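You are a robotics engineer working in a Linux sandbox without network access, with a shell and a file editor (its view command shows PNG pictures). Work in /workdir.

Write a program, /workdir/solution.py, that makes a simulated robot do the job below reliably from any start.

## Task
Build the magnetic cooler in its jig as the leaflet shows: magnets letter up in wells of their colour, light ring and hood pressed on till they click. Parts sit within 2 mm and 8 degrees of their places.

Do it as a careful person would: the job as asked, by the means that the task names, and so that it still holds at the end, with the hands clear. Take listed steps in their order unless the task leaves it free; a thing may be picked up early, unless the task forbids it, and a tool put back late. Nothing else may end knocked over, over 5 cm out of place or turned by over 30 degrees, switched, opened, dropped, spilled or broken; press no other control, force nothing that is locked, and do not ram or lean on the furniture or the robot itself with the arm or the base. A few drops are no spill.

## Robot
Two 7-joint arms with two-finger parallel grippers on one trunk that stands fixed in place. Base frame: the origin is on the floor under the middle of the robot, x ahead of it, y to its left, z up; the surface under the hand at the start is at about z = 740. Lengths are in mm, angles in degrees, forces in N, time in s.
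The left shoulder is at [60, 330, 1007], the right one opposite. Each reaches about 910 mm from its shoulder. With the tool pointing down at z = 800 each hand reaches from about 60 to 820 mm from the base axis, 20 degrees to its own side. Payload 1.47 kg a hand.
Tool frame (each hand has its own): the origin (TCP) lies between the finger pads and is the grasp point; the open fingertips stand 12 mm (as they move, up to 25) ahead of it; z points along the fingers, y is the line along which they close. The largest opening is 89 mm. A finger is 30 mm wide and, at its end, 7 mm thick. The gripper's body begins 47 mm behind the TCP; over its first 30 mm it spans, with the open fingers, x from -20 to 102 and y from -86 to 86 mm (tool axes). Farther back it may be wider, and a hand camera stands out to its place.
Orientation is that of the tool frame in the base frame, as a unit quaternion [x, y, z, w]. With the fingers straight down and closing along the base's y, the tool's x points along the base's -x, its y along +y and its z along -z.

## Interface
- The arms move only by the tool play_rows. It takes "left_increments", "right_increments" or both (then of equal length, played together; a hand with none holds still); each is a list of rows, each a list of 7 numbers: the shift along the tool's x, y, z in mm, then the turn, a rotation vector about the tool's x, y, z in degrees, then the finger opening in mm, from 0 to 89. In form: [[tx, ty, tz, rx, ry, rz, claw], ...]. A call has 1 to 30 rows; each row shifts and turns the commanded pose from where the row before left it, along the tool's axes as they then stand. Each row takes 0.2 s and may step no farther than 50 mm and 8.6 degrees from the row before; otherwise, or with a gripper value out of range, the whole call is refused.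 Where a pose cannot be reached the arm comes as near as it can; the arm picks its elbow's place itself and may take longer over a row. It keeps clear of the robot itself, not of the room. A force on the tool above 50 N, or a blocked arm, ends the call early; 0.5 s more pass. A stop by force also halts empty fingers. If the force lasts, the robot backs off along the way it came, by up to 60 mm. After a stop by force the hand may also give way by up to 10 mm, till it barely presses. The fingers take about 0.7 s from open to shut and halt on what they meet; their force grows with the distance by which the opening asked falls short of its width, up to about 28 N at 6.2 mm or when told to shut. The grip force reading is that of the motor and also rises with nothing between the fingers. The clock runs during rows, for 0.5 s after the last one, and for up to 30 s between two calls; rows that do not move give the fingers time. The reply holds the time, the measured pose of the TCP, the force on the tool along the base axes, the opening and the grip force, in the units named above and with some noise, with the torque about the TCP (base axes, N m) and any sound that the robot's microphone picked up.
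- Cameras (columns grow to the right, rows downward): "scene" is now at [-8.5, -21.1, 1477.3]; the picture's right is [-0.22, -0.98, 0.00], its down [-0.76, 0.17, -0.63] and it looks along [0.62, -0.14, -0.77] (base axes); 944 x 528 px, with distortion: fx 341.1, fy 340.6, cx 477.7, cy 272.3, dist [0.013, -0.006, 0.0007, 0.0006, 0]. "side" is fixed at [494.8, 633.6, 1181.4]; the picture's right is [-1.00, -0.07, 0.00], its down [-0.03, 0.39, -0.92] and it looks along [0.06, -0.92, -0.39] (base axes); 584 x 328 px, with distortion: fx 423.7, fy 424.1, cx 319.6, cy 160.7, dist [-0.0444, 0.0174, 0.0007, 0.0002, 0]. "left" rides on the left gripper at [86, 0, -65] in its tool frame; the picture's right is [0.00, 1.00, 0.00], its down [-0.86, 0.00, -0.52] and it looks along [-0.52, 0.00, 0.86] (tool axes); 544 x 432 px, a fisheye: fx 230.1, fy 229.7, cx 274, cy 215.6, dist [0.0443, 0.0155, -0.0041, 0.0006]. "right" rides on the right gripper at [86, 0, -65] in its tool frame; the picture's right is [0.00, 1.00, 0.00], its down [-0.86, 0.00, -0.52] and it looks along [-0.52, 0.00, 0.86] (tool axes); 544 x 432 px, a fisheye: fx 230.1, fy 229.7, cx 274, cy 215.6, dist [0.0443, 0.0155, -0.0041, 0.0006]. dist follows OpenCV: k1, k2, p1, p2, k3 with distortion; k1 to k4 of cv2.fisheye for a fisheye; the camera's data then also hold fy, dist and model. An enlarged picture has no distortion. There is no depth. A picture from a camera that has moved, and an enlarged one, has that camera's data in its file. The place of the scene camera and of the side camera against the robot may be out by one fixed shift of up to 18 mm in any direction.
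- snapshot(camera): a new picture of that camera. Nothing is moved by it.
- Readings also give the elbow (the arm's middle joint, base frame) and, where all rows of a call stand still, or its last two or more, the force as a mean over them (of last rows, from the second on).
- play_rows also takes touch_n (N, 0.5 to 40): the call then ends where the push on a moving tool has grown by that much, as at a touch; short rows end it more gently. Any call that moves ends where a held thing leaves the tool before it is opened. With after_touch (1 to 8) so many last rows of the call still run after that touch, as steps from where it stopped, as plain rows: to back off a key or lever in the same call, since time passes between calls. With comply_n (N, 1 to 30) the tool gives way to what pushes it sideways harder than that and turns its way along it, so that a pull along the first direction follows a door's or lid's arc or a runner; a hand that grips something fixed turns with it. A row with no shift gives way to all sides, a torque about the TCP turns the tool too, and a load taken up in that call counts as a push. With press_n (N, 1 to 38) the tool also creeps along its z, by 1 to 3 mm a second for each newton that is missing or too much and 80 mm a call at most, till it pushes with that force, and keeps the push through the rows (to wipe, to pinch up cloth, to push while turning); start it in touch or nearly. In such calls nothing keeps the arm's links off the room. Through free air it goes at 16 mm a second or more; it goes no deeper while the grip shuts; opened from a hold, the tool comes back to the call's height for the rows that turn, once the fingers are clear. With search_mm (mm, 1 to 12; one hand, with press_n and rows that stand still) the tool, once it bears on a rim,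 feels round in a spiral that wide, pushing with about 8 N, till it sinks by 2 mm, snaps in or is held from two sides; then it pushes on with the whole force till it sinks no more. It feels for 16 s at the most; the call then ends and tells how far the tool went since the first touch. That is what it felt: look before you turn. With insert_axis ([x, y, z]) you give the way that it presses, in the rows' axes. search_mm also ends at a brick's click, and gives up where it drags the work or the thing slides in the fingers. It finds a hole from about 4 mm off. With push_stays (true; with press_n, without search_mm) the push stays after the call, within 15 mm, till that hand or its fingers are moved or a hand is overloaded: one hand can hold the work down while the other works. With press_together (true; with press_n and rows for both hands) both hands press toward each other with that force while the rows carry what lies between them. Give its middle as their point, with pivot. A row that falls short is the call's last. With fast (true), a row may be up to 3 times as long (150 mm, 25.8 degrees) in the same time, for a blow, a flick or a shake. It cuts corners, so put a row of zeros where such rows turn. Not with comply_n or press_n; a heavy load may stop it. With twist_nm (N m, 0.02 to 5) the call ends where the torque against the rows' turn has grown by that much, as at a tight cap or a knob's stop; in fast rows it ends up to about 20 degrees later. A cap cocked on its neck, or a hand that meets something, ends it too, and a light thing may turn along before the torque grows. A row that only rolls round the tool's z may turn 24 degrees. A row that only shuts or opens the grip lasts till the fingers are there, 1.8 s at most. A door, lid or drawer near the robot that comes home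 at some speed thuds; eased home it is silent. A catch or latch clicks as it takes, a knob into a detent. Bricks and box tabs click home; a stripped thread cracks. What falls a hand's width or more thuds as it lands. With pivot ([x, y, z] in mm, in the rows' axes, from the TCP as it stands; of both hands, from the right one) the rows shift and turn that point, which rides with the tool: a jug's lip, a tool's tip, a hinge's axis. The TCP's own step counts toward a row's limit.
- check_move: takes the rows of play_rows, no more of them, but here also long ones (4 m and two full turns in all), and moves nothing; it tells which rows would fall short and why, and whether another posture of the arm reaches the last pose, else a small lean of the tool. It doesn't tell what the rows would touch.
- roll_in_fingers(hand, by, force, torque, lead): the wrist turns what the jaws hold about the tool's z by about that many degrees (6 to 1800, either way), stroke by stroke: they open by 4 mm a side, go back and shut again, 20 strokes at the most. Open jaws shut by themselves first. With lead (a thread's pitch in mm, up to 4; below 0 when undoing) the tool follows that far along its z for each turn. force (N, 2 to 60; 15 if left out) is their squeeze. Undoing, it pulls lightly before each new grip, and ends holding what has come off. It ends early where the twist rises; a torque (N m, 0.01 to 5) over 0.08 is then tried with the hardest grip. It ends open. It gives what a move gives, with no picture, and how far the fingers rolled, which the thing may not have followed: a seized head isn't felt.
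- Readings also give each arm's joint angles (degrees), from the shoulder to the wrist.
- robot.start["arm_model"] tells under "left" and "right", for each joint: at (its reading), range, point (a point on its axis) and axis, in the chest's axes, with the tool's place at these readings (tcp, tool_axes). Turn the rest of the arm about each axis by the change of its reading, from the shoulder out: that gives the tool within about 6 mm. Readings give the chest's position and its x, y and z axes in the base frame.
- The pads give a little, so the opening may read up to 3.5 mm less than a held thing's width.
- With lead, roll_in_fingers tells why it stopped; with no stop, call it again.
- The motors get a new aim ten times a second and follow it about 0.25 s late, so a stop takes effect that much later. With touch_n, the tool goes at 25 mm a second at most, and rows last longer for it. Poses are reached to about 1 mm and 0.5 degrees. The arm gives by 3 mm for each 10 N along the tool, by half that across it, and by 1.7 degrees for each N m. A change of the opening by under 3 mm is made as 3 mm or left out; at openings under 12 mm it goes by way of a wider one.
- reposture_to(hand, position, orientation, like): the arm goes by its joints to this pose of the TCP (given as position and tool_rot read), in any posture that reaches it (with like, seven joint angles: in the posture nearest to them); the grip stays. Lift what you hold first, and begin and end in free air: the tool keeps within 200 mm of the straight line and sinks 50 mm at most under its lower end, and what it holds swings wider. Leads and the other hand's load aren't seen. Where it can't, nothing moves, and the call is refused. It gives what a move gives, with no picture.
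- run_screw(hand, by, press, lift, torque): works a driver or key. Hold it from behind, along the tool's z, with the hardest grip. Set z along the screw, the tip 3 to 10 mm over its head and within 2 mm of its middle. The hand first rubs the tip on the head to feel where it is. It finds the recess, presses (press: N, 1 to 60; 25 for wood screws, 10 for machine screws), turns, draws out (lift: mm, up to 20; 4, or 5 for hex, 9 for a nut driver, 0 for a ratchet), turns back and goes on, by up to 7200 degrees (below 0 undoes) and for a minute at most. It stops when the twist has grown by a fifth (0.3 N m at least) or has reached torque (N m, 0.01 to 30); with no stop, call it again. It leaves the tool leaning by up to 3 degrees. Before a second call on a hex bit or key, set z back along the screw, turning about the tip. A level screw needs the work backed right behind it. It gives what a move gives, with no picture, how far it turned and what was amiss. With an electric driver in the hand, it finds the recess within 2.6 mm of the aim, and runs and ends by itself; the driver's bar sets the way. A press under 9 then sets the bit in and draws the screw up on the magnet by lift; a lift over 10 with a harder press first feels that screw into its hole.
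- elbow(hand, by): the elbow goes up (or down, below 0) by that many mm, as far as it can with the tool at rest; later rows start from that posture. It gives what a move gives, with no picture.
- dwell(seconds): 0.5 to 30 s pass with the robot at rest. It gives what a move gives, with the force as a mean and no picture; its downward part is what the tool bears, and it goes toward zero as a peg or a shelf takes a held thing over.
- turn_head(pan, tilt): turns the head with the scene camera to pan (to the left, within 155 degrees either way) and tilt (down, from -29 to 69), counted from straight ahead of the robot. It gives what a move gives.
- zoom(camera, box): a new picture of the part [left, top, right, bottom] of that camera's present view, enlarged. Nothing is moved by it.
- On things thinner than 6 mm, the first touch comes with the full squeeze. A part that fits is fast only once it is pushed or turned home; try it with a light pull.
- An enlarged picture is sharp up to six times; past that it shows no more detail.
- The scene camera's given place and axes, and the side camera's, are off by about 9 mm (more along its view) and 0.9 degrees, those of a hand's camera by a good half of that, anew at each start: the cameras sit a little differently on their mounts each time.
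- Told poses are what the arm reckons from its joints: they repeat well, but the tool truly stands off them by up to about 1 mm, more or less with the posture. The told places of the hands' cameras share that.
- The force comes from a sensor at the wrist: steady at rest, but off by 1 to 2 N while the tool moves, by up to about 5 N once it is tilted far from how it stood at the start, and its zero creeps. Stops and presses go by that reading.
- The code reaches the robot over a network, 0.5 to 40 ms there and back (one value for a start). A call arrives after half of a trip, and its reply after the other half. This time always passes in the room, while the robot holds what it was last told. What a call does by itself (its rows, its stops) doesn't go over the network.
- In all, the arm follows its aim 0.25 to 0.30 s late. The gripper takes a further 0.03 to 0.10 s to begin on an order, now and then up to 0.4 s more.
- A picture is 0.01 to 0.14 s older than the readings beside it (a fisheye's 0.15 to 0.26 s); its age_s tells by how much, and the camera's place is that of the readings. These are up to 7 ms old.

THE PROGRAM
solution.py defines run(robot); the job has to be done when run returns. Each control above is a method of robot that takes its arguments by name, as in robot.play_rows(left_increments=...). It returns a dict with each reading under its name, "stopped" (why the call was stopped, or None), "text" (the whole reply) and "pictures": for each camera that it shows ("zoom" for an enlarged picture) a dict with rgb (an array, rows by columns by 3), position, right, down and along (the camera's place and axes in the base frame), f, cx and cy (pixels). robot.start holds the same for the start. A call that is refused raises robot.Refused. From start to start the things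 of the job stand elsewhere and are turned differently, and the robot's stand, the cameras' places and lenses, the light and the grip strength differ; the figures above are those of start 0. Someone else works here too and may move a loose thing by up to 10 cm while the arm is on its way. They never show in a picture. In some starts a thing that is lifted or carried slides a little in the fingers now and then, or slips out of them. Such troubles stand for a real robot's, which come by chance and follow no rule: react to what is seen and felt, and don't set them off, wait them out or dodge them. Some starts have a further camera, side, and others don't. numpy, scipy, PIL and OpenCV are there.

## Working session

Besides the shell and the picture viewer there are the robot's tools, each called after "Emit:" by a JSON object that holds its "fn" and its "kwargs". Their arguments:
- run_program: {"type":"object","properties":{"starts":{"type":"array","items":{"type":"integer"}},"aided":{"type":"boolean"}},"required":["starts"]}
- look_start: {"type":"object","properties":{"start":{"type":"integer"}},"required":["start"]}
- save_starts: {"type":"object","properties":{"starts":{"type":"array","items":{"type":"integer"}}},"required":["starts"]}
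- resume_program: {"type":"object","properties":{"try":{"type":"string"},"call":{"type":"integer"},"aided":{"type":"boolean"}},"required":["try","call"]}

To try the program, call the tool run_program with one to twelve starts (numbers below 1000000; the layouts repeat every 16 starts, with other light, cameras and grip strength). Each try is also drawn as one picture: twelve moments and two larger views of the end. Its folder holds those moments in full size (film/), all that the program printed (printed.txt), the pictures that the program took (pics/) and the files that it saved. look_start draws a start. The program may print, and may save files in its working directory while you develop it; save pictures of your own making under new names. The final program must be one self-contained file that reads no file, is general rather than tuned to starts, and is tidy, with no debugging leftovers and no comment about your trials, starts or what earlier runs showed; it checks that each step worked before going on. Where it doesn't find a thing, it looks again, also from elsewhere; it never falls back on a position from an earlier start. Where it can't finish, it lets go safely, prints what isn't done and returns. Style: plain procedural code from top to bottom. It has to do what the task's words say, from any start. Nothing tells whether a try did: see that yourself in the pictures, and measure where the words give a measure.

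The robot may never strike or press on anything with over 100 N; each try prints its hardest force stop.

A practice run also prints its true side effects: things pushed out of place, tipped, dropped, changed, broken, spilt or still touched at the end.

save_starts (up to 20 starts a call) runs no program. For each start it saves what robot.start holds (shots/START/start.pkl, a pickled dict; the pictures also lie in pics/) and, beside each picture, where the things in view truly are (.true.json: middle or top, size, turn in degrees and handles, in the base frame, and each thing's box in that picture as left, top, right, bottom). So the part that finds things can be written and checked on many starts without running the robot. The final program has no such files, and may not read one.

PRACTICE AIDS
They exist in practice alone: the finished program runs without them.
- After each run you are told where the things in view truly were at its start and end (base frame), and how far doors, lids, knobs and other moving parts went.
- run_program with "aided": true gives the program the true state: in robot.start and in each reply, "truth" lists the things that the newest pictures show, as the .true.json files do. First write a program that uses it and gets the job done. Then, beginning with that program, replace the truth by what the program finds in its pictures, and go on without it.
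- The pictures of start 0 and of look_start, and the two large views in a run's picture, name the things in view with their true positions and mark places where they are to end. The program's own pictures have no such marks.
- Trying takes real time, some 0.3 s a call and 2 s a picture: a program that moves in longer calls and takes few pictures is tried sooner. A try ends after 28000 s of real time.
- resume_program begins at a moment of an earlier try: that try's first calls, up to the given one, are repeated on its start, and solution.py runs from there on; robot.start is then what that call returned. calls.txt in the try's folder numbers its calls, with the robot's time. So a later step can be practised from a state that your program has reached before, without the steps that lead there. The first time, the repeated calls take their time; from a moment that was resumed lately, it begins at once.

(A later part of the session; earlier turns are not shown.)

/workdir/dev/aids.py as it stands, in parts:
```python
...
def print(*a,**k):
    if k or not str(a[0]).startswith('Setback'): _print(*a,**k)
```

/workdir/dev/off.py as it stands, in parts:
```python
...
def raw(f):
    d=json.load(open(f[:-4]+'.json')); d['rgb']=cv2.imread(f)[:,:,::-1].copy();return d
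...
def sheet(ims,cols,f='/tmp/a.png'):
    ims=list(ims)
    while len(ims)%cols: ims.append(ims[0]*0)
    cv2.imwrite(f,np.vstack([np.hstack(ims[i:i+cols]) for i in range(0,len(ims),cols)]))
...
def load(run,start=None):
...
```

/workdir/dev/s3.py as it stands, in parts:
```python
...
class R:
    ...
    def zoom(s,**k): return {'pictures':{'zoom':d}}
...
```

```bash
cd /workdir && cat src/h_handling.py; cat dev/off.py dev/aids.py dev/b.sh dev/final.sh dev/sub.py dev/res.py
```

```text
# ---------------------------------------------------------------- choosing a grasp

def grasps(part, holds, pitches, anyhow=False):
    """Ways to hold a part: the part's pose in the tool frame, and its width between the fingers."""
    model, pose = part["model"], part["pose"]
    if model["looks"] == 90:
        yaws = np.arange(0, 360, 90)
    else:
        level_line = np.cross(Z, pose[:3, 2]) if tilt_of(pose) % 180 > 8 else cell["pallet"][:3, 0]
        yaws = bearing(level_line @ pose[:3, :3]) + np.arange(0, 360, 15)
    sides = [(turn(yaw * Z), model["width"]) for yaw in yaws]
    if anyhow:  # also by its top and foot, aslant, or by two corners
        ways = (-120, -90, -60, -30, 30, 60, 90, 120, 150, 210) if 60 < tilt_of(pose) < 120 else (-90, 90)
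        upward, sizes = max(yaws, key=lambda yaw: pose[2, :3] @ heading(yaw)), [model["width"], model["height"], 0]
        sides += [(turn(upward * Z) @ turn(way * X), round(np.abs(heading(way)) @ sizes)) for way in ways]
        sides += [(turn((yaw + 45) * Z), round(1.4 * model["width"])) for yaw in yaws if model["looks"] == 90]
    for (side, width), pitch in itertools.product(sides, pitches):
        centred = shift(z=model["band"] - model["height"] / 2) @ side @ DOWN @ turn(pitch * Y)
        axes = (pose @ centred)[2]
        if axes[2] < -0.72 and abs(axes[1]) < 0.6:
            for offset, level in holds:
                yield inverse(centred @ shift(-offset, 0, model["band"] - level - tip_reach(width))), width


def grasp_is_clear(hand, part, grip, width, slack, solids):
    tool = part["pose"] @ inverse(grip)
    shut, wide = hand_points(width, slack - 1), hand_points(width + 2 * slack, slack - 1)
    return (within_reach(hand, tool, 14) and room(tool, shut, solids) > 0.2
            and all(room(tool @ shift(z=-back), wide, solids) > 0.2 for back in (0, 8, 20)))


def obstacles_round(hand, part):
    """The obstacles, set level with what the part rests on, since the arm's told level wanders a little."""
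    foot = lowest(part["pose"], part["model"]["points"]) - cell["pallet"][2, 3]
    error = wrapped(foot, PALLET_THICKNESS)
    return moved(obstacles(hand, part), shift(z=error if abs(error) < 2.5 and foot < 15 else 0))


def free_seats(part):
    """The poses in which a part may end."""
    model, shell = part["model"], cell["shell"]
    wells = WELLS[cell["redness"].argsort()]
    places = {"red magnet": wells[3:], "blue magnet": wells[:3]}.get(part["name"], [np.zeros(3)])
    seats = [shell @ shift(*place + (model["seat"] + model["height"] / 2) * Z) for place in places]
    taken = [each["pose"][:3, 3] for each in cell["parts"] if each["fitted"] and each["name"] == part["name"]]
    return [seat @ turn(yaw * Z) for seat in seats if all(length(seat[:3, 3] - point) > 5 for point in taken)
            for yaw in range(0, 360, model["looks"] or 15)]


def best_seat(hand, part, grip, solids):
    """The seat that suits this grip best, if the fingers have room at any."""
    model, options = part["model"], []
    spin = attitude(hand, part["pose"] @ inverse(grip))[0]
    for seat in free_seats(part):
        tool = shift(z=model.get("drops", -0.7) + 0.7) @ seat @ inverse(grip)
        if within_reach(hand, tool, 8):
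            last_spin = attitude(hand, tool)[0]
            options.append((abs(last_spin - spin) + 3 * max(abs(last_spin - 180) - 100, 0), seat, tool))
    for _, seat, tool in sorted(options, key=lambda option: option[0]):
        if all(room(tool, hand_points(model["width"] + slack), solids) > 0.3 for slack in (3, -2)):
            return seat
    return None


def plan_fitting(hand, part, luck):
    """A grasp with which this hand can take the part straight to its seat."""
    model, solids, built = part["model"], obstacles_round(hand, part), obstacles(hand, part)
    spin = attitude(hand, cell["aim"][hand])[0]

    def cost(grasp):
        tool = part["pose"] @ inverse(grasp[0])
        return abs(attitude(hand, tool)[0] - spin) + 300 * abs(tool[2, 1]) + 100 * luck * cell["dice"].random()

    for pitch, slack, hold in itertools.product((0, -7, 7), (4, 2), model["holds"]):
        for grip, width in sorted(grasps(part, [hold], [pitch]), key=cost):
            if grasp_is_clear(hand, part, grip, width, slack, solids):
                if not model["looks"]:
                    squared = turn(-bearing(grip[1]) * Z + 90 * Z)
                    part["pose"], grip = part["pose"] @ inverse(squared), grip @ inverse(squared)
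                seat = best_seat(hand, part, grip, built)
                if seat is not None:
                    return dict(grip=grip, width=width, slack=slack, seat=seat)
                break
    return None


def free_spots(hand, part):
    """Places on the pallet with room to put a part down, the handiest first."""
    spots = to_world(cell["pallet"], np.array(list(itertools.product(range(-90, 61, 15), range(-225, 226, 15), [2.0]))))
    solids = surroundings(part)[len(BENCH):] + moved(MAGNET_SEATS, cell["pallet"])
    space = gap(solids, spots) - part["model"]["width"] / 2
    distances = [length(spots[:, :2] - cell["shoulder"][each][:2]) for each in (hand, other(hand))]
    cost = (length(spots - cell["shell"][:3, 3]) / 10 + length(spots - part["pose"][:3, 3]) / 20 - np.minimum(space, 50)
            + np.maximum(distances[0] - 660, 0) + np.maximum(distances[1] - 660, 0) / 3)
    return [spots[index] - 2 * Z for index in np.argsort(cost) if space[index] > 12]


def place_to_put_down(hand, part, tool, grip, width, pitch):
    """The tool's pose as it sets the part on a free spot, with that pitch."""
    points = np.concatenate([to_world(grip, part["model"]["points"]), hand_points(width)])
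    solids, side = obstacles(hand, part), 1 if hand == "right" else -1
    for spot, spin in itertools.product(free_spots(hand, part)[:32:4], (45, 0, -45, 90, -90)):
        last = tool_pose(hand, spot, 180 + side * spin) @ turn(pitch * Y)
        last = shift(*(spot - (last @ grip)[:3, 3])[:2], spot[2] - lowest(last, points)) @ last
        if (within_reach(hand, last) and room(shift(z=4) @ last, hand_points(width + 10, 5), solids) > 1
                and can_follow(hand, [tool, last])):
            return last
    return None


def plan_moving(hand, part, luck):
    """A grasp and a place to put the part down, as near to upright as one move can get it."""
    model, solids = part["model"], obstacles_round(hand, part)
    levels = [level for level in model["band"] + np.arange(-5.4, 3) if level < model["height"] - 3.2]
    pitches = np.arange(-30, 66, 5)
    attitudes = np.array([DOWN @ turn(pitch * Y) for pitch in pitches])
    options = []
    for grip, width in grasps(part, list(itertools.product((0, -9, 9, -12, 12), levels)), range(0, 360, 10), True):
        tool = part["pose"] @ inverse(grip)
        tilts = np.degrees(np.arccos(np.clip(attitudes[:, 2, :3] @ grip[:3, 2], -1, 1)))
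        feet, tips = ((attitudes[:, 2, :3] @ points.T).min(1)
                      for points in (to_world(grip, model["points"]), hand_points(width)))
        falls = np.maximum(feet - tips + 0.7, 0)
        # Let go with a small tilt, a part rights itself; with a large one it ends on its side or on its head.
        costs = np.where(tilts < 36, tilts, np.where(tilts < 122, 150 + abs(tilts - 90), 500 - tilts))
        costs += 12 * falls + abs(pitches) / 4
        bite = tip_reach(width) - to_world(grip, (model["band"] - model["height"] / 2) * Z)[2]
        cost = (costs.min() + angle_between(tool[:3, 2], -Z) / 3 + 80 * abs(tool[2, 1]) + abs(grip[0, 3]) / 2
                + 1.3 * (5.4 - bite) ** 2 + 30 * (width > model["width"]) + 20 * luck * cell["dice"].random())
        options += [(cost + 25 * (slack < 4) + 100 * (bite < 1), grip, width, slack, pitches[costs.argmin()], bite < 1)
                    for slack in (4, 2)]
    options.sort(key=lambda option: option[0])
    clear = (option for option in options if grasp_is_clear(hand, part, *option[1:4], solids))
    for _, grip, width, slack, pitch, shallow in itertools.islice(clear, 40):
        tool = part["pose"] @ inverse(grip)
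        last = place_to_put_down(hand, part, tool, grip, width, pitch) if can_follow(hand, [tool]) else None
        if last is not None:
            note('plan_moving', _, grip[:3, 3], width, slack, pitch, attitude(hand, tool), tilt_of(last @ grip))  #dev
            return dict(grip=grip, width=width, slack=slack, last=last, shallow=shallow)
    return None


# ---------------------------------------------------------------- handling

def pick(hand, part, plan):
    model, grip, width = part["model"], plan["grip"], plan["width"]
    back = tip_reach(width) - to_world(grip, model["points"])[:, 2].min() + 7
    travel(hand, part["pose"] @ inverse(grip) @ shift(z=-back), width + 2 * plan["slack"])
    picture = photograph(hand, part["pose"][:3, 3], model["width"] / 2 + 8)
    pose, seen = refine(model, [picture], part["pose"], (1, 1, 0.05, 0.1, 0.1, 0.3), surroundings(part))
    note('pick', hand, part['name'], seen, difference(pose, part['pose']), grip[:3, 3], attitude(hand, cell['aim'][hand]))  #dev
    peek([picture], model, pose, surroundings(part), 'pick')  #dev
    if seen < 0.3:
        raise Trouble(f"the {part['name']} is no longer there")
    tool = pose @ inverse(grip)
    if not go(hand, tool @ shift(z=-5), tool, step=2.5, touch=3):
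        steady(hand, tool)
    if length(difference(tool, measured(hand))[:3]) > 1.5:
        raise Trouble(f"the fingers didn't get round the {part['name']}")
    part["grip"] = inverse(measured(hand)) @ pose
    part["grip"][1, 3] = grip[1, 3]
    part["presses"] = 0
    cell.update(held=part, clicks=0, full_presses=0)
    set_fingers(hand, width - SQUEEZE)
    note('  closed', opening_of(hand), cell['reply'][hand + '_grip_force'], force_on(hand))  #dev
    check_hold(hand)


def check_hold(hand):
    if not is_holding(hand):
        raise Trouble(f"the {cell['held']['name']} isn't in the fingers")


def let_go(hand, slack):
    part, cell["held"] = cell["held"], None
    part["pose"] = measured(hand) @ part["grip"]
    set_fingers(hand, min(round(opening_of(hand) + 2 * slack), WIDE))
    go(hand, shift(z=part["model"]["height"] + 4) @ cell["aim"][hand], step=6)


def put_down(hand, last):
    travel(hand, shift(z=14) @ last)
    check_hold(hand)
    go(hand, shift(z=-2) @ last, step=1.2, touch=3)
    let_go(hand, 5)


def take_aim(hand, part, seat, hover):
    """The tool's pose with the part in its seat, from a picture of the assembly and one of the held part over it."""
    model, middle = part["model"], cell["shell"][:3, 3]
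    above = shift(z=hover) @ seat @ inverse(part["grip"])
    seat = inverse(cell["shell"]) @ seat
    points = np.concatenate([to_world(part["grip"], model["points"]), hand_points(model["width"])])
    behind = (shift(*up * Z - back * heading(bearing(above[:3, 0]))) @ above
              for back in (70, 55, 40, 25, -40) for up in (6, 20))
    clear = (pose for pose in behind if within_reach(hand, pose, 2) and room(pose, points, obstacles(hand, part)) > 5)
    travel(hand, next(clear, above))
    check_hold(hand)
    pictures = [photograph(hand, np.r_[middle[:2], top_of_assembly() - 5], 36)]
    travel(hand, shift(z=4) @ above)
    go(hand, above, step=3, touch=4)
    check_hold(hand)
    rise = (measured(hand) @ part["grip"])[2, 3] - middle[2]
    pictures.append(photograph(hand, middle + rise / 2 * Z, 33 + rise / 3))
    tool = pictures[1]["tool"]
    pose, seen = refine(model, pictures[1:], tool @ part["grip"], (1, 0.5, 0.15, 0.3, 3, 1), axes=tool[:3, :3])
    slide = difference(inverse(tool) @ pose, part["grip"])
    note('  held', seen, slide, opening_of(hand))  #dev
    peek(pictures[1:], model, pose, (), 'held')  #dev
    if seen < 0.3 * model["shows"] or length(slide[:3]) > 2.2 or length(slide[3:5]) > 7:
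        raise Trouble(f"the {part['name']} has slid in the fingers")
    part.update(pose=pose, grip=inverse(tool) @ pose)
    for picture in pictures:
        picture["fingers"] += moved(model["solids"], picture["tool"] @ part["grip"])
    too_high = sight_assembly(pictures)
    return shift(z=too_high) @ cell["shell"] @ seat @ inverse(part["grip"])


def feel_in(hand, level, caught, reaches, force, way=0.0):
    """Lowers the hand to about that level. On a rim it feels round, first that way. Tells whether it sank in."""
    unloaded, last = force_on(hand), np.zeros(3)
    bear_down(hand, 4, level - 1.5, unloaded)
    low = max(level + caught, measured(hand)[2, 3] - 0.8)
    o = [measured(hand)[2, 3] - level]  #dev
    corners = [reach * corner for reach in reaches for corner in (X, X + Y, Y - X, -X - Y, X - Y, X)]
    for corner in corners + [last] * bool(reaches):
        if measured(hand)[2, 3] > low:
            creep(hand, to_world(turn(way * Z), corner - last))
            last = corner
            o += [measured(hand)[2, 3] - level]  #dev
    bear_down(hand, 5, level - 1.5, unloaded)
    sunk = measured(hand)[2, 3] < low
    o += [measured(hand)[2, 3] - level]  #dev
    if sunk:
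        bear_down(hand, force, level - 1 - force / 12, unloaded)
    note('  feel_in', np.array(o), sunk, measured(hand)[2, 3] - level, force_on(hand) - unloaded, opening_of(hand))  #dev
    return sunk


def insert(hand, part, seat):
    model = part["model"]
    hover = top_of_assembly() + 5 - lowest(seat, model["points"])
    checkpoint('insert ' + part['name'], seat=seat)  #dev
    way = 1 if attitude(hand, seat @ inverse(part["grip"]))[0] < 180 else -1
    seat = inverse(cell["shell"]) @ seat
    # The heat sink's square socket is hidden under it, so each turn that looks the same is tried.
    attempts = [(0, model["feels"])] * 2
    if "keyed" in model:
        yaws = range(0, model["keyed"], model["looks"])
        attempts = [(yaw, []) for yaw in yaws] + [(yaw, model["feels"]) for yaw in yaws[::-1]]
    while attempts:
        yaw, reaches = attempts.pop(0)
        goal = take_aim(hand, part, cell["shell"] @ seat @ turn(way * yaw * Z), hover)
        low = model["rim"] + 2.5
        for height in (hover - 2, low) if hover > low + 4.5 else (low,):
            go(hand, shift(z=height) @ goal, step=1.5, touch=4)
            steady(hand, shift(z=height) @ goal)
        sunk = feel_in(hand, goal[2, 3], model["caught"], reaches, 5)
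        note('  insert', part['name'], yaw, difference(measured(hand), goal), truth(goal @ part['grip'], hand))  #dev
        if sunk and "pressed" in model:
            creep(hand, 0.7 * (middle_of_jig() - cell["shell"][:3, 3]))
        if sunk or not (attempts or "keyed" in model):
            let_go(hand, 1.5)
            return
        creep(hand, 4 * Z)
        go(hand, shift(z=hover + 6) @ goal, step=5)
    parts_named("cooling tile")[0]["fitted"] = False
    raise Trouble(f"the {part['name']} doesn't go onto the tile")


def press(hand, part, seat):
    """Pushes on a part that is nearly in its seat: on its top, or on its shoulder with the fingers round its lip."""
    model, solids = part["model"], obstacles(hand, part)
    opening, level = model.get("pressed", (6, model["height"]))
    slack = 7 * (level < model["height"])
    if "pressed" in model:
        seat = put_at(seat, [*part["pose"][:2, 3], seat[2, 3]])
    middle = to_world(seat, (level - model["height"] / 2 + tip_reach(opening)) * Z)
    spin = attitude(hand, cell["aim"][hand])[0] + 60 * part["presses"]
    part["presses"] += 1
    options = sorted(itertools.product(lattice(0 if slack else 4, 2), range(25, 340, 5)),
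                     key=lambda option: 50 * length(option[0]) + abs(wrapped(option[1] - spin)))
    tools = (tool_pose(hand, middle + offset, each) for offset, each in options)
    tool = next((tool for tool in tools
                 if within_reach(hand, tool, 8) and room(shift(z=1) @ tool, hand_points(opening), solids) > 0.9), None)
    if tool is None:
        raise Trouble(f"the fingers have no room over the {part['name']}")
    above = shift(z=highest(part) - highest(dict(part, pose=seat)) + (0.8 if slack else 4)) @ tool
    travel(hand, shift(z=9) @ above, opening + slack)
    go(hand, above, step=1.5, touch=4)
    steady(hand, above)
    if slack:
        set_fingers(hand, opening - SQUEEZE)
        if not is_holding(hand):
            raise Trouble(f"the fingers slid off the {part['name']}")
    if "pressed" in model:
        unloaded = force_on(hand)
        bear_down(hand, 43, tool[2, 3] - 4, unloaded)
        cell["full_presses"] += force_on(hand)[2] - unloaded[2] > 38
    else:
        feel_in(hand, tool[2, 3], 0.6, [1.6], 9, bearing(part["pose"][:3, 2]))
    creep(hand, difference(measured(hand), cell["aim"][hand])[:3])
    note('  pressed', difference(measured(hand), tool)[:3], force_on(hand))  #dev
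    if slack:
        set_fingers(hand, opening + slack)
    creep(hand, 4 * Z)
    go(hand, shift(z=12) @ cell["aim"][hand], step=6)
import glob,json,time,pickle,sys
for f in sorted(glob.glob('/workdir/src/*.py')): exec(compile(open(f).read(),f,'exec'))
np.set_printoptions(precision=2,suppress=True,linewidth=200)
cell.update(redness=np.array([1.,-1]*3),bias={h:np.zeros(3) for h in HANDS},mount={h:NOMINAL_MOUNT for h in HANDS},reply={'left_opening':88,'right_opening':88})
def raw(f):
    d=json.load(open(f[:-4]+'.json')); d['rgb']=cv2.imread(f)[:,:,::-1].copy();return d
def zooms(run): return sorted(glob.glob(f'/workdir/runs/{run:03d}_*/pics/*zoom.png'))
def show(pic,model,pose,size=600,others=(),pad=10,gamma=.7):
    P,n=traced(pic,model,pose,others)
    if len(P)<2: return cv2.resize(pic['rgb'].astype(np.uint8),(size,size))[:,:,::-1].copy()
    uv=project(pic,to_world(pose,P))
    s=size/(np.ptp(uv,axis=0).max()+2*pad);lo=(uv.min(0)+uv.max(0))/2-size/s/2
    im=cv2.warpAffine((255*(pic['rgb']/255)**gamma).astype(np.uint8),np.array([[s,0,-lo[0]*s],[0,s,-lo[1]*s]]),(size,size),flags=cv2.INTER_CUBIC)
    for u in (uv-lo)*s: cv2.circle(im,tuple(np.round(u*8).astype(int)),8,(255,0,255),-1,cv2.LINE_AA,3)
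    return im[:,:,::-1].copy()
def sheet(ims,cols,f='/tmp/a.png'):
    ims=list(ims)
    while len(ims)%cols: ims.append(ims[0]*0)
    cv2.imwrite(f,np.vstack([np.hstack(ims[i:i+cols]) for i in range(0,len(ims),cols)]))
import re
def load(run,start=None):
    d=glob.glob(f'/workdir/runs/{run:03d}_start{"*" if start is None else start}')[0];L=open(d+'/log.txt').read().split('\n')
    for l in L:
        m=re.search(r'mount (\w+) \[(.*)\]',l)
        if m: cell['mount'][m[1]]=NOMINAL_MOUNT@nudged(np.eye(4),np.array(m[2].split(),float))
    T=np.array([float(l.split()[1]) for l in open(d+'/calls.txt') if 'zoom' in l]);F=sorted(glob.glob(d+'/pics/*zoom.png'),key=lambda f:int(f.split('/')[-1].split('_')[0]))
    def pic(t,h,k=0,o=88):
        cell['reply'][h+'_opening']=o;return picture_of(raw(F[np.searchsorted(T,t)+k]),h)
    return L,pic
def note(*a): pass
def peek(*a): pass
def truth(*a): return ''
def state(run,start,tag,k=0):
    f=[f for f in sorted(glob.glob(f'/workdir/runs/{run:03d}_start{start}/c*.pkl')) if tag in(f.split('/')[-1][6:-4],f.split('/')[-1][1:5])][k]
    c,more,_=pickle.load(open(f,'rb'));cell.update(c)
    for p in cell['parts']: p['model']=PARTS[p['name']]
    return more


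np.set_printoptions(precision=2,suppress=True,linewidth=250)
_log=open('log.txt','w',buffering=1);_n=[0];_truth={}
def note(*a):
    print(f"{cell['reply'].get('time',0):6.1f}",*[round(float(x),2) if isinstance(x,(float,np.floating)) else x for x in a],file=_log)
def truth(pose,hand=None):
    if 'truth' not in cell['robot'].start: return ''
    T=[t for t in cell['robot'].snapshot(camera=hand or cell['working'])['truth'] if 'centre' in t and t['name'] not in('cooler shell','cooler pallet')]
    if not T: return 'no truth'
    t=min(T,key=lambda t:length(t['centre']-pose[:3,3]))
    return f"TRUE {t['name']} {t['centre']} T{t['tilt']} Y{t['yaw']} {t['foot_top_z']}"
def peek(pictures,model,pose,others,tag,size=360):
    for pic in pictures:
        P,n=traced(pic,model,pose,others)
        im=(255*(pic['rgb']/255)**.7).astype(np.uint8)
        if len(P)>2:
            uv=project(pic,to_world(pose,P))
            s=size/(np.ptp(uv,axis=0).max()*1.1+40);lo=(uv.min(0)+uv.max(0))/2-size/s/2
            im=cv2.warpAffine(im,np.array([[s,0,-lo[0]*s],[0,s,-lo[1]*s]]),(size,size),flags=cv2.INTER_CUBIC)
            for u in (uv-lo)*s: cv2.circle(im,tuple(np.round(u*8).astype(int)),7,(255,0,255),-1,cv2.LINE_AA,3)
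        else: im=cv2.resize(im,(size,size))
        cv2.putText(im,f"{cell['reply']['time']:.0f} {tag}",(3,14),0,.5,(255,255,0),1,cv2.LINE_AA)
        _n[0]+=1;cv2.imwrite(f"k{int(cell['reply']['time']):04d}_{_n[0]:03d}_{tag.split()[-1]}.jpg",im[:,:,::-1])
def heard(options):
    r=cell['reply'];x=[l for l in r['text'].split('\n') if not l.startswith(('time','left_','right_','chest','head','truth')) and l.strip()]
    x=[l for l in x if not any(k in l for k in('as much as was asked','joints allow','stops so far'))];options={k:v for k,v in options.items() if k!='insert_axis'}
    if x: note('   TEXT',options,' | '.join(x)[:400])
def checkpoint(tag,**more):
    import pickle,resource
    m=resource.getrusage(resource.RUSAGE_SELF).ru_maxrss//1024
    if m>_truth.get('m',0)+20: note('RSS',m);_truth['m']=m
    c={k:v for k,v in cell.items() if k not in('robot','reply','lens')}
    c['lens']={h:dict(l,rgb=np.zeros(np.shape(l['rgb'])[:2]+(0,))) for h,l in cell['lens'].items()}
    cell['reply']=cell['robot'].dwell(seconds=.5)
    pickle.dump((c,more,cell['reply']['time']),open(f"c{int(cell['reply']['time']):04d}_{tag.replace(' ','_')}.pkl",'wb'))
def found(n,s,p,halves,taken):
    o=''
    if len(parts_named(n))==PARTS[n].get('count',1):
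        o='/%.2f'%max((sc[n]*w*(off_centre(pl)>45+PARTS[n]['width']/2)*np.all([length((pl-q)[...,:2])>(wd+PARTS[n]['width'])/2 for q,wd in taken],0)).max() for sc,w,pl,_ in halves)
    note('found',n,f'{s:.2f}{o}',p.round())
_print=print
def print(*a,**k):
    if k or not str(a[0]).startswith('Setback'): _print(*a,**k)
cd /workdir; cat src/*.py dev/aids.py > solution.py; python3 - <<'F'
import solution,builtins,dis,types
def names(c):
    for i in dis.get_instructions(c):
        if i.opname=='LOAD_GLOBAL': yield i.argval
    for k in c.co_consts:
        if isinstance(k,types.CodeType): yield from names(k)
N=set(names(compile(open('solution.py').read(),'s','exec')))
print('undefined',[n for n in N if not hasattr(solution,n) and not hasattr(builtins,n)])
F
cd /workdir; cat src/*.py | grep -v '#dev$' > solution.py; python3 - <<'F'
import solution,builtins,dis,types,ast,re
def names(c):
    for i in dis.get_instructions(c):
        if i.opname=='LOAD_GLOBAL': yield i.argval
    for k in c.co_consts:
        if isinstance(k,types.CodeType): yield from names(k)
src=open('solution.py').read()
N=set(names(compile(src,'s','exec')))
print('undefined',[n for n in N if not hasattr(solution,n) and not hasattr(builtins,n)])
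print('unused globals',[n for n in vars(solution) if not n.startswith('__') and len(re.findall(r'\b'+n+r'\b',src))<2])
for f in ast.walk(ast.parse(src)):
    if isinstance(f,ast.FunctionDef):
        ns=[n for n in ast.walk(f) if isinstance(n,ast.Name)]
        st={n.id for n in ns if isinstance(n.ctx,ast.Store)}|{a.arg for a in f.args.args}
        u=st-{n.id for n in ns if isinstance(n.ctx,ast.Load)}-{'_'}
        if u: print('unused',f.name,u)
L=src.split('\n');print(len(L),'lines; long:',sum(len(l)>120 for l in L))
F
def sub(f,a,b):
    f='/workdir/src/'+f if '/' not in f else f
    s=open(f).read(); assert s.count(a)==1,(f,a,s.count(a)); open(f,'w').write(s.replace(a,b))
def func(f,name,new):
    import re
    f='/workdir/src/'+f; s=open(f).read()
    m=re.search(r'^def '+name+r'\(.*?(?=^\S|\Z)'.replace('.*?','[^\n]*\n.*?'),s,re.S|re.M); assert m,name
    tail='\n\n\n' if m.end()<len(s) else '\n'
    open(f,'w').write(s[:m.start()]+(new.strip('\n')+tail if new else '')+s[m.end():])
"""res.py RUN START TAG SCRIPT [k]: builds solution.py that resumes from a checkpoint"""
import sys,glob,pickle,base64,zlib
run,start,tag,script=sys.argv[1:5];k=int(sys.argv[5]) if len(sys.argv)>5 else 0
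d=f'/workdir/runs/{int(run):03d}_start{start}'
f=[f for f in sorted(glob.glob(d+'/c*.pkl')) if f.split('/')[-1][6:-4]==tag or f.split('/')[-1][1:5]==tag][k]
b=open(f,'rb').read();t=pickle.loads(b)[2]
call=[l.split()[0] for l in open(d+'/calls.txt') if 'dwell' in l and abs(float(l.split()[1])-t)<.15]
src=''.join(open(g).read() for g in sorted(glob.glob('/workdir/src/*.py'))+['/workdir/dev/aids.py'])
src+=f'''
def restore(robot):
    import pickle,base64,zlib
    c,more,_=pickle.loads(zlib.decompress(base64.b64decode({base64.b64encode(zlib.compress(b))!r})))
    cell['redness']=np.array([1.,-1]*3);cell['bias']=dict.fromkeys(HANDS,np.zeros(3));cell.update(c,robot=robot,reply=robot.start,clicks=0)
    for p in cell['parts']: p['model']=PARTS[p['name']]
    return more
'''+open(f'/workdir/dev/{script}.py').read()
open('/workdir/solution.py','w').write(src);compile(src,'s','exec');print(f,'call',call)
```

```bash
cd /workdir && ls runs | tail -30; cat runs/042_start2000/printed.txt; sed -n 270,360p runs/042_start2000/calls.txt | cut -c1-170; ls runs/042_start2000; ls runs/042_start2000/pics | grep png | tail -70 | tr '\n' ' '
```

```text
039_start1022
039_start1023
040_start1011
041_start1120
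041_start1123
041_start1124
041_start1125
041_start1129
041_start1130
041_start1131
041_start1135
041_start1139
041_start1140
041_start1145
041_start1149
042_start2000
042_start2001
042_start2002
042_start2003
042_start2004
042_start2005
042_start2006
042_start2007
042_start2008
042_start2012
042_start2014
042_start2015
043_start2000
043_start2005
043_start2014
Setback: the right hand can't get at the blue magnet.
Setback: the right hand can't get at the blue magnet.
Setback: the left hand can't get at the blue magnet.
Setback: the right hand can't get at the blue magnet.
Setback: the right hand can't get at the blue magnet.
Setback: the right hand can't get at the blue magnet.
Setback: the right hand can't get at the blue magnet.
Setback: the left hand can't get at the blue magnet.
Setback: the right hand can't get at the blue magnet.
Setback: the right hand can't get at the blue magnet.
Setback: the right hand can't get at the blue magnet.
Setback: the right hand can't get at the blue magnet.
Setback: the left hand can't get at the blue magnet.
Setback: the right hand can't get at the blue magnet.
Setback: the right hand can't get at the blue magnet.
Setback: the right hand can't get at the blue magnet.
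Setback: the right hand can't get at the blue magnet.
Setback: the left hand can't get at the blue magnet.
Setback: the right hand can't get at the blue magnet.
Not done: blue magnet, copper block, cooling tile, light ring, heat sink, ring fan, grille hood.
270 407.2 s play_rows
271 408.1 s play_rows
272 409.1 s play_rows
273 410.0 s play_rows
274 411.8 s play_rows
275 412.8 s play_rows
276 413.7 s play_rows
277 414.7 s play_rows
278 415.6 s play_rows
279 416.8 s play_rows
280 417.9 s play_rows
281 419.1 s play_rows
282 420.2 s play_rows
283 421.4 s play_rows
284 422.6 s play_rows
285 423.7 s play_rows
286 424.9 s play_rows
287 425.8 s play_rows
288 427.4 s play_rows
289 428.8 s play_rows
290 429.7 s play_rows
291 430.9 s play_rows
292 431.1 s zoom
293 432.5 s play_rows
294 432.7 s zoom
295 451.6 s play_rows
296 451.9 s zoom
297 453.7 s play_rows
298 454.0 s zoom
299 462.9 s play_rows
300 463.2 s zoom
301 469.8 s play_rows
302 471.3 s play_rows
303 473.1 s play_rows
304 473.3 s zoom
305 474.5 s play_rows
306 474.8 s zoom
307 482.8 s play_rows
308 483.1 s zoom
309 489.6 s play_rows
310 491.2 s play_rows
311 495.0 s play_rows
312 499.5 s play_rows
313 504.9 s play_rows
314 505.2 s zoom
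315 507.0 s play_rows
316 507.2 s zoom
317 515.5 s play_rows
318 517.0 s play_rows
319 518.8 s play_rows
320 524.0 s play_rows
321 527.6 s play_rows
322 527.8 s zoom
323 529.8 s play_rows
324 531.8 s play_rows
325 532.0 s zoom
326 539.2 s play_rows
327 542.0 s play_rows
328 542.2 s zoom
329 548.1 s play_rows
330 549.7 s play_rows
331 552.3 s play_rows
332 552.5 s zoom
333 554.1 s play_rows
334 554.4 s zoom
335 555.6 s play_rows
336 558.3 s play_rows
337 558.5 s zoom
338 564.8 s play_rows
339 566.3 s play_rows
340 568.7 s play_rows
341 568.9 s zoom
342 570.9 s play_rows
343 572.9 s play_rows
344 573.1 s zoom
345 579.9 s play_rows
346 582.6 s play_rows
347 582.9 s zoom
348 588.5 s play_rows
349 590.1 s play_rows
350 592.8 s play_rows
351 593.1 s zoom
352 595.3 s play_rows
353 596.6 s play_rows
354 596.9 s zoom
355 598.1 s play_rows
356 600.4 s play_rows
357 600.7 s zoom
358 606.2 s play_rows
359 607.8 s play_rows
360 611.8 s play_rows
calls.txt
film
film.png
pics
printed.txt
solution.py
243_zoom.png 245_zoom.png 256_zoom.png 259_zoom.png 283_zoom.png 285_zoom.png 288_zoom.png 290_zoom.png 292_zoom.png 302_zoom.png 306_zoom.png 330_zoom.png 332_zoom.png 335_zoom.png 337_zoom.png 339_zoom.png 343_zoom.png 345_zoom.png 348_zoom.png 354_zoom.png 356_zoom.png 363_zoom.png 366_zoom.png 369_zoom.png 374_zoom.png 376_zoom.png 379_zoom.png 383_zoom.png 386_zoom.png 390_zoom.png 394_zoom.png 397_zoom.png 400_zoom.png 407_zoom.png 409_zoom.png 415_zoom.png 419_zoom.png 422_zoom.png 426_zoom.png 428_zoom.png 431_zoom.png 436_zoom.png 438_zoom.png 441_zoom.png 445_zoom.png 447_zoom.png 449_zoom.png 456_zoom.png 459_zoom.png 465_zoom.png 468_zoom.png 471_zoom.png 476_zoom.png 478_zoom.png 480_zoom.png 484_zoom.png 487_zoom.png 490_zoom.png 494_zoom.png 496_zoom.png 499_zoom.png 506_zoom.png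 509_zoom.png 515_zoom.png 518_zoom.png 522_zoom.png 526_zoom.png 529_zoom.png 532_zoom.png 538_zoom.png 
```

```bash
cd /workdir && cat dev/v1.py dev/v3.py dev/v5.py dev/go.py dev/go3.py dev/sm.sh dev/lg.sh; nproc; free -g; df -h /workdir | tail -1
```

```text
exec(open('off.py').read())
def views_at(run,start,which=0):
    d=f'/workdir/runs/{run:03d}_start{start}'
    calls=[l.split() for l in open(d+'/calls.txt')]
    F=sorted(glob.glob(d+'/pics/*zoom.png'),key=lambda f:int(f.split('/')[-1].split('_')[0]))
    groups=[];k=0;cur=[]
    for c in calls:
        if c[-1]=='zoom': cur.append(F[k]);k+=1
        else:
            if len(cur)==9: groups.append(cur)
            cur=[]
    out={}
    for g in groups[2*which:2*which+2]:
        h='left' if to_local(cell['pallet'],np.array(raw(g[0])['position']))[1]>0 else 'right'
        out[h]=[picture_of(raw(f),h) for f in g]
    return out
def halves_of(views):
    frame=cell['pallet']@shift(z=8)
    return [(*top_view(views[h],frame,np.arange(-230,230,.5),s*170+np.arange(-230,230,.5)),s) for h,s in zip(HANDS,(1,-1))]
if __name__=='__main__':
    ims=[]
    for run,start,w in ((39,1023,1),(36,93,0)):
        state(run,start,'red_magnet')
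        v,pl,s=halves_of(views_at(run,start,w))[1]
        ims.append(v[::-1,::-1,::-1].astype(np.uint8))
    sheet(ims,2)
exec(open('off.py').read())
L,pic=load(43,2000);state(43,2000,'blue_magnet',-4)
part=[p for p in parts_named('blue magnet') if not p['fitted']][0]
M=part['model'];O=surroundings(part)
print([(p['name'],p['pose'][:3,3].round()) for p in cell['parts'] if not p['fitted']])
for t,h in ((527.4,'right'),):
    P=[pic(t-.05,h,k) for k in (-1,0)]
    q,s=locate(part,P,12);print(q[:3,3],tilt_of(q),s)
    G=resting_poses(M,part['pose'][:3,3],range(10,91,10));S=lattice(12,1,[-12,0,8])
    for SS in (S,S[gap(O,G[0][:3,3]+S)>0]):
        print(len(SS),[(q[:3,3].round().tolist(),round(tilt_of(q))) for q in promising(M,P,G,SS,O,4)])
    G9=[g for g in G if tilt_of(g)>85]
    print(len(G),len(G9),[(q[:3,3].round().tolist(),round(bearing(q[:3,2]))) for q in promising(M,P,G9,S,O,4)])
    true,s=best_fit(M,P,[shift(567.5,135.2,745.5)@turn(-90*X)],lattice(3,.75,np.arange(-3,4)),FREE,O);print(true[:3,3],bearing(true[:3,2]))
    def sc(pose,at):
        o=[]
        for p in P:
            f=edge_field(p,.45*p['f']/to_local(p['pose'],pose[:3,3])[2]);pts,n=traced(p,M,at,O)
            px=np.rint(project(p,to_world(pose,pts))).astype(int);o+=[len(pts),(f[px[:,1],px[:,0]]*(n@[1,-1j])**2).real.mean()]
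        return np.array(o)
    print(sc(true,true),sc(true,put_at(true,[569,129,765])))
    for q in promising(M,P,G,S,O,1)+promising(M,P,G9,S,O,1): print(sc(q,q),sc(q,put_at(q,[569,129,765])))
exec(open('off.py').read())
d='/workdir/runs/042_start2000'
F=sorted(glob.glob(d+'/pics/*zoom.png'),key=lambda f:int(f.split('/')[-1].split('_')[0]))
state(43,2000,'blue_magnet',-4)
part=[p for p in parts_named('blue magnet') if not p['fitted']][0];M=part['model'];O=surroundings(part)
part['pose']=shift(557,-103,757)
P=[picture_of(raw(f),'right') for f in F[-3:]]
q,s=locate(part,P[-2:],12);print(cell['o'],q[:3,3],s,bearing(q[:3,2]))
sheet([show(p,M,q,300,O,50) for p in P],3)
can_follow=lambda *a:True
for pose in (q,q@turn(180*X)):
  part['pose']=pose
  for h in HANDS:
    G=list(grasps(part,[(0,0)],range(0,360,10),True));p=plan_moving(h,part,0)
    print(h,len(G),p and (p['grip'][:3,3],p['width']))
def wake_up(robot):
    restore(robot)
def wake_up(robot):
    restore(robot)
_std=still_to_do
def still_to_do():
    s=_std()
    return s if s[0]=='red magnet' else []
#!/bin/bash
# sm.sh RUN: troubles per start
for d in /workdir/runs/$(printf %03d $1)_start*; do echo "== ${d##*start}: seats $(grep -c 'AT SEAT' $d/log.txt) moves $(grep -c plan_moving $d/log.txt) snaps $(grep -c 'heard.*snap' $d/log.txt) $(grep -o 'heard: [a-z ,]*' $d/log.txt | grep -v snap | sort | uniq -c | tr '\n' ' ')"
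grep TROUBLE $d/log.txt | sed -E "s/TROUBLE the //; s/\(stopped in row [0-9]+ \([a-z ]*\): /(/; s/; the commanded.*//" | awk '{k=$0; sub(/^ *[0-9.]+ (left|right)?/,"",k); if(k==l){n++}else{if(n)print "   (+" n ")"; n=0; print substr($0,1,130)}; l=k} END{if(n)print "   (+" n ")"}' | head -${2:-12}; done
#!/bin/bash
# lg.sh run start from to [exclude]
sed -E "s/(left|right) joints allow[^|]*//; s/\{[^}]*\}//; s/np.float64\(([0-9]*)[0-9.]*\)/\1/; s/array//" /workdir/runs/$(printf %03d $1)_start$2/log.txt | grep -v "TEXT *$" | awk -v a=$3 -v b=$4 '$1>=a&&$1<=b' | grep -v "${5:-steady\|bear \|free \|mount \| cal }" | sed 's/  */ /g; s/TRUE [a-z ]*/T/; s/\[ /[/g' | cut -c1-190
2
               total        used        free      shared  buff/cache   available
Mem:               3           0           3           0           0           3
Swap:              0           0           0
/dev/vda        252G   11G   71G  14% /
```

```bash
cd /workdir/dev && cat > v6.py <<'E'
exec(open('off.py').read())
d='/workdir/runs/042_start2000'
F=sorted(glob.glob(d+'/pics/*zoom.png'),key=lambda f:int(f.split('/')[-1].split('_')[0]))
T=np.array([float(l.split()[1]) for l in open(d+'/calls.txt') if 'zoom' in l])
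k=np.searchsorted(T,340)
ims=[]
for f,t in list(zip(F,T))[k:k+24]:
    im=cv2.resize(cv2.imread(f),(250,250));r=raw(f)
    cv2.putText(im,f"{t:.0f} {np.round(r['position']).astype(int)}",(3,14),0,.45,(0,255,255),1,cv2.LINE_AA);ims.append(im)
sheet(ims,6)
E
python3 v6.py
```

```text
(no output)
```

View /tmp/a.png

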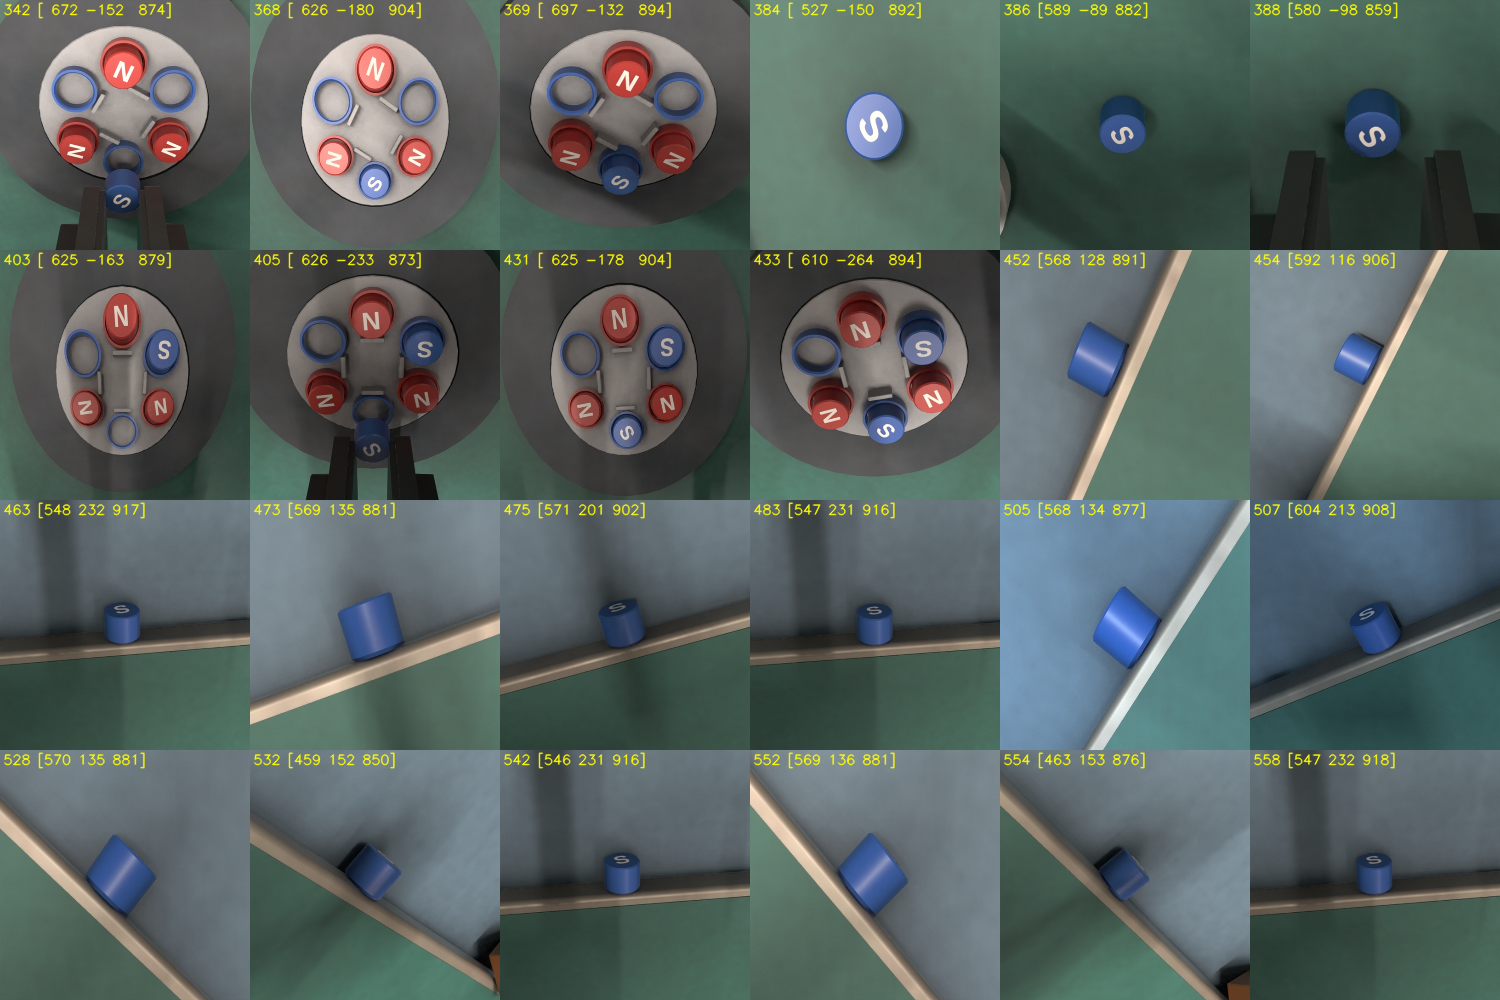

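```bash
cd /workdir/dev && ls ../shots | tr '\n' ' '; python3 - <<'E'
import json,glob
for s in range(16):
    T=json.load(open(f'/workdir/shots/{s}/pics/000_scene.true.json'))
    T=T if isinstance(T,list) else T.get('things',T)
    for t in T:
        if 'pallet' in t['name'] or 'shell' in t['name']: print(s,{k:v for k,v in t.items() if k not in('box',)})
E
```

```text
0 1 10 101 102 103 104 105 106 107 108 109 11 110 111 112 113 114 115 116 117 118 119 12 120 121 122 123 124 125 126 127 128 129 13 130 131 132 133 134 135 136 137 138 139 14 140 141 142 143 144 145 146 147 148 149 15 150 151 152 153 154 155 156 157 158 159 2 3 4 5 6 64 7 8 80 81 82 83 84 85 86 87 88 89 9 90 91 92 93 94 95 96 97 98 99 0 {'name': 'cooler pallet', 'centre': [585.0, -180.0, 752.0], 'size': [620.0, 320.0, 24.0], 'yaw': -90.0, 'tilt': 0, 'foot_top_z': [740.0, 764.0]}
0 {'name': 'cooler shell', 'centre': [625.0, -180.0, 764.0], 'size': [60.0, 60.0, 8.0], 'yaw': -90.0, 'tilt': 0, 'foot_top_z': [760.0, 768.0]}
1 {'name': 'cooler shell', 'centre': [525.0, -130.0, 764.0], 'size': [60.0, 60.0, 8.0], 'yaw': -90.0, 'tilt': 0, 'foot_top_z': [760.0, 768.0]}
1 {'name': 'cooler pallet', 'centre': [485.0, -130.0, 752.0], 'size': [620.0, 320.0, 24.0], 'yaw': -90.0, 'tilt': 0, 'foot_top_z': [740.0, 764.0]}
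2 {'name': 'cooler shell', 'centre': [525.0, -30.0, 764.0], 'size': [60.0, 60.0, 8.0], 'yaw': -90.0, 'tilt': 0, 'foot_top_z': [760.0, 768.0]}
2 {'name': 'cooler pallet', 'centre': [485.0, -30.0, 752.0], 'size': [620.0, 320.0, 24.0], 'yaw': -90.0, 'tilt': 0, 'foot_top_z': [740.0, 764.0]}
3 {'name': 'cooler shell', 'centre': [575.0, -130.0, 764.0], 'size': [60.0, 60.0, 8.0], 'yaw': -90.0, 'tilt': 0, 'foot_top_z': [760.0, 768.0]}
3 {'name': 'cooler pallet', 'centre': [535.0, -130.0, 752.0], 'size': [620.0, 320.0, 24.0], 'yaw': -90.0, 'tilt': 0, 'foot_top_z': [740.0, 764.0]}
4 {'name': 'cooler pallet', 'centre': [635.0, -30.0, 752.0], 'size': [620.0, 320.0, 24.0], 'yaw': -90.0, 'tilt': 0, 'foot_top_z': [740.0, 764.0]}
4 {'name': 'cooler shell', 'centre': [675.0, -30.0, 764.0], 'size': [60.0, 60.0, 8.0], 'yaw': -90.0, 'tilt': 0, 'foot_top_z': [760.0, 768.0]}
5 {'name': 'cooler pallet', 'centre': [635.0, 20.0, 752.0], 'size': [620.0, 320.0, 24.0], 'yaw': -90.0, 'tilt': 0, 'foot_top_z': [740.0, 764.0]}
5 {'name': 'cooler shell', 'centre': [675.0, 20.0, 764.0], 'size': [60.0, 60.0, 8.0], 'yaw': -90.0, 'tilt': 0, 'foot_top_z': [760.0, 768.0]}
6 {'name': 'cooler shell', 'centre': [525.0, -30.0, 764.0], 'size': [60.0, 60.0, 8.0], 'yaw': -90.0, 'tilt': 0, 'foot_top_z': [760.0, 768.0]}
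6 {'name': 'cooler pallet', 'centre': [485.0, -30.0, 752.0], 'size': [620.0, 320.0, 24.0], 'yaw': -90.0, 'tilt': 0, 'foot_top_z': [740.0, 764.0]}
7 {'name': 'cooler shell', 'centre': [525.0, 20.0, 764.0], 'size': [60.0, 60.0, 8.0], 'yaw': -90.0, 'tilt': 0, 'foot_top_z': [760.0, 768.0]}
7 {'name': 'cooler pallet', 'centre': [485.0, 20.0, 752.0], 'size': [620.0, 320.0, 24.0], 'yaw': -90.0, 'tilt': 0, 'foot_top_z': [740.0, 764.0]}
8 {'name': 'cooler pallet', 'centre': [535.0, -130.0, 752.0], 'size': [620.0, 320.0, 24.0], 'yaw': -90.0, 'tilt': 0, 'foot_top_z': [740.0, 764.0]}
8 {'name': 'cooler shell', 'centre': [575.0, -130.0, 764.0], 'size': [60.0, 60.0, 8.0], 'yaw': -90.0, 'tilt': 0, 'foot_top_z': [760.0, 768.0]}
9 {'name': 'cooler pallet', 'centre': [635.0, 20.0, 752.0], 'size': [620.0, 320.0, 24.0], 'yaw': -90.0, 'tilt': 0, 'foot_top_z': [740.0, 764.0]}
9 {'name': 'cooler shell', 'centre': [675.0, 20.0, 764.0], 'size': [60.0, 60.0, 8.0], 'yaw': -90.0, 'tilt': 0, 'foot_top_z': [760.0, 768.0]}
10 {'name': 'cooler shell', 'centre': [525.0, -180.0, 764.0], 'size': [60.0, 60.0, 8.0], 'yaw': -90.0, 'tilt': 0, 'foot_top_z': [760.0, 768.0]}
10 {'name': 'cooler pallet', 'centre': [485.0, -180.0, 752.0], 'size': [620.0, 320.0, 24.0], 'yaw': -90.0, 'tilt': 0, 'foot_top_z': [740.0, 764.0]}
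11 {'name': 'cooler pallet', 'centre': [585.0, 20.0, 752.0], 'size': [620.0, 320.0, 24.0], 'yaw': -90.0, 'tilt': 0, 'foot_top_z': [740.0, 764.0]}
11 {'name': 'cooler shell', 'centre': [625.0, 20.0, 764.0], 'size': [60.0, 60.0, 8.0], 'yaw': -90.0, 'tilt': 0, 'foot_top_z': [760.0, 768.0]}
12 {'name': 'cooler pallet', 'centre': [585.0, -130.0, 752.0], 'size': [620.0, 320.0, 24.0], 'yaw': -90.0, 'tilt': 0, 'foot_top_z': [740.0, 764.0]}
12 {'name': 'cooler shell', 'centre': [625.0, -130.0, 764.0], 'size': [60.0, 60.0, 8.0], 'yaw': -90.0, 'tilt': 0, 'foot_top_z': [760.0, 768.0]}
13 {'name': 'cooler pallet', 'centre': [585.0, -130.0, 752.0], 'size': [620.0, 320.0, 24.0], 'yaw': -90.0, 'tilt': 0, 'foot_top_z': [740.0, 764.0]}
13 {'name': 'cooler shell', 'centre': [625.0, -130.0, 764.0], 'size': [60.0, 60.0, 8.0], 'yaw': -90.0, 'tilt': 0, 'foot_top_z': [760.0, 768.0]}
14 {'name': 'cooler shell', 'centre': [525.0, -80.0, 764.0], 'size': [60.0, 60.0, 8.0], 'yaw': -90.0, 'tilt': 0, 'foot_top_z': [760.0, 768.0]}
14 {'name': 'cooler pallet', 'centre': [485.0, -80.0, 752.0], 'size': [620.0, 320.0, 24.0], 'yaw': -90.0, 'tilt': 0, 'foot_top_z': [740.0, 764.0]}
15 {'name': 'cooler pallet', 'centre': [535.0, -130.0, 752.0], 'size': [620.0, 320.0, 24.0], 'yaw': -90.0, 'tilt': 0, 'foot_top_z': [740.0, 764.0]}
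15 {'name': 'cooler shell', 'centre': [575.0, -130.0, 764.0], 'size': [60.0, 60.0, 8.0], 'yaw': -90.0, 'tilt': 0, 'foot_top_z': [760.0, 768.0]}
```

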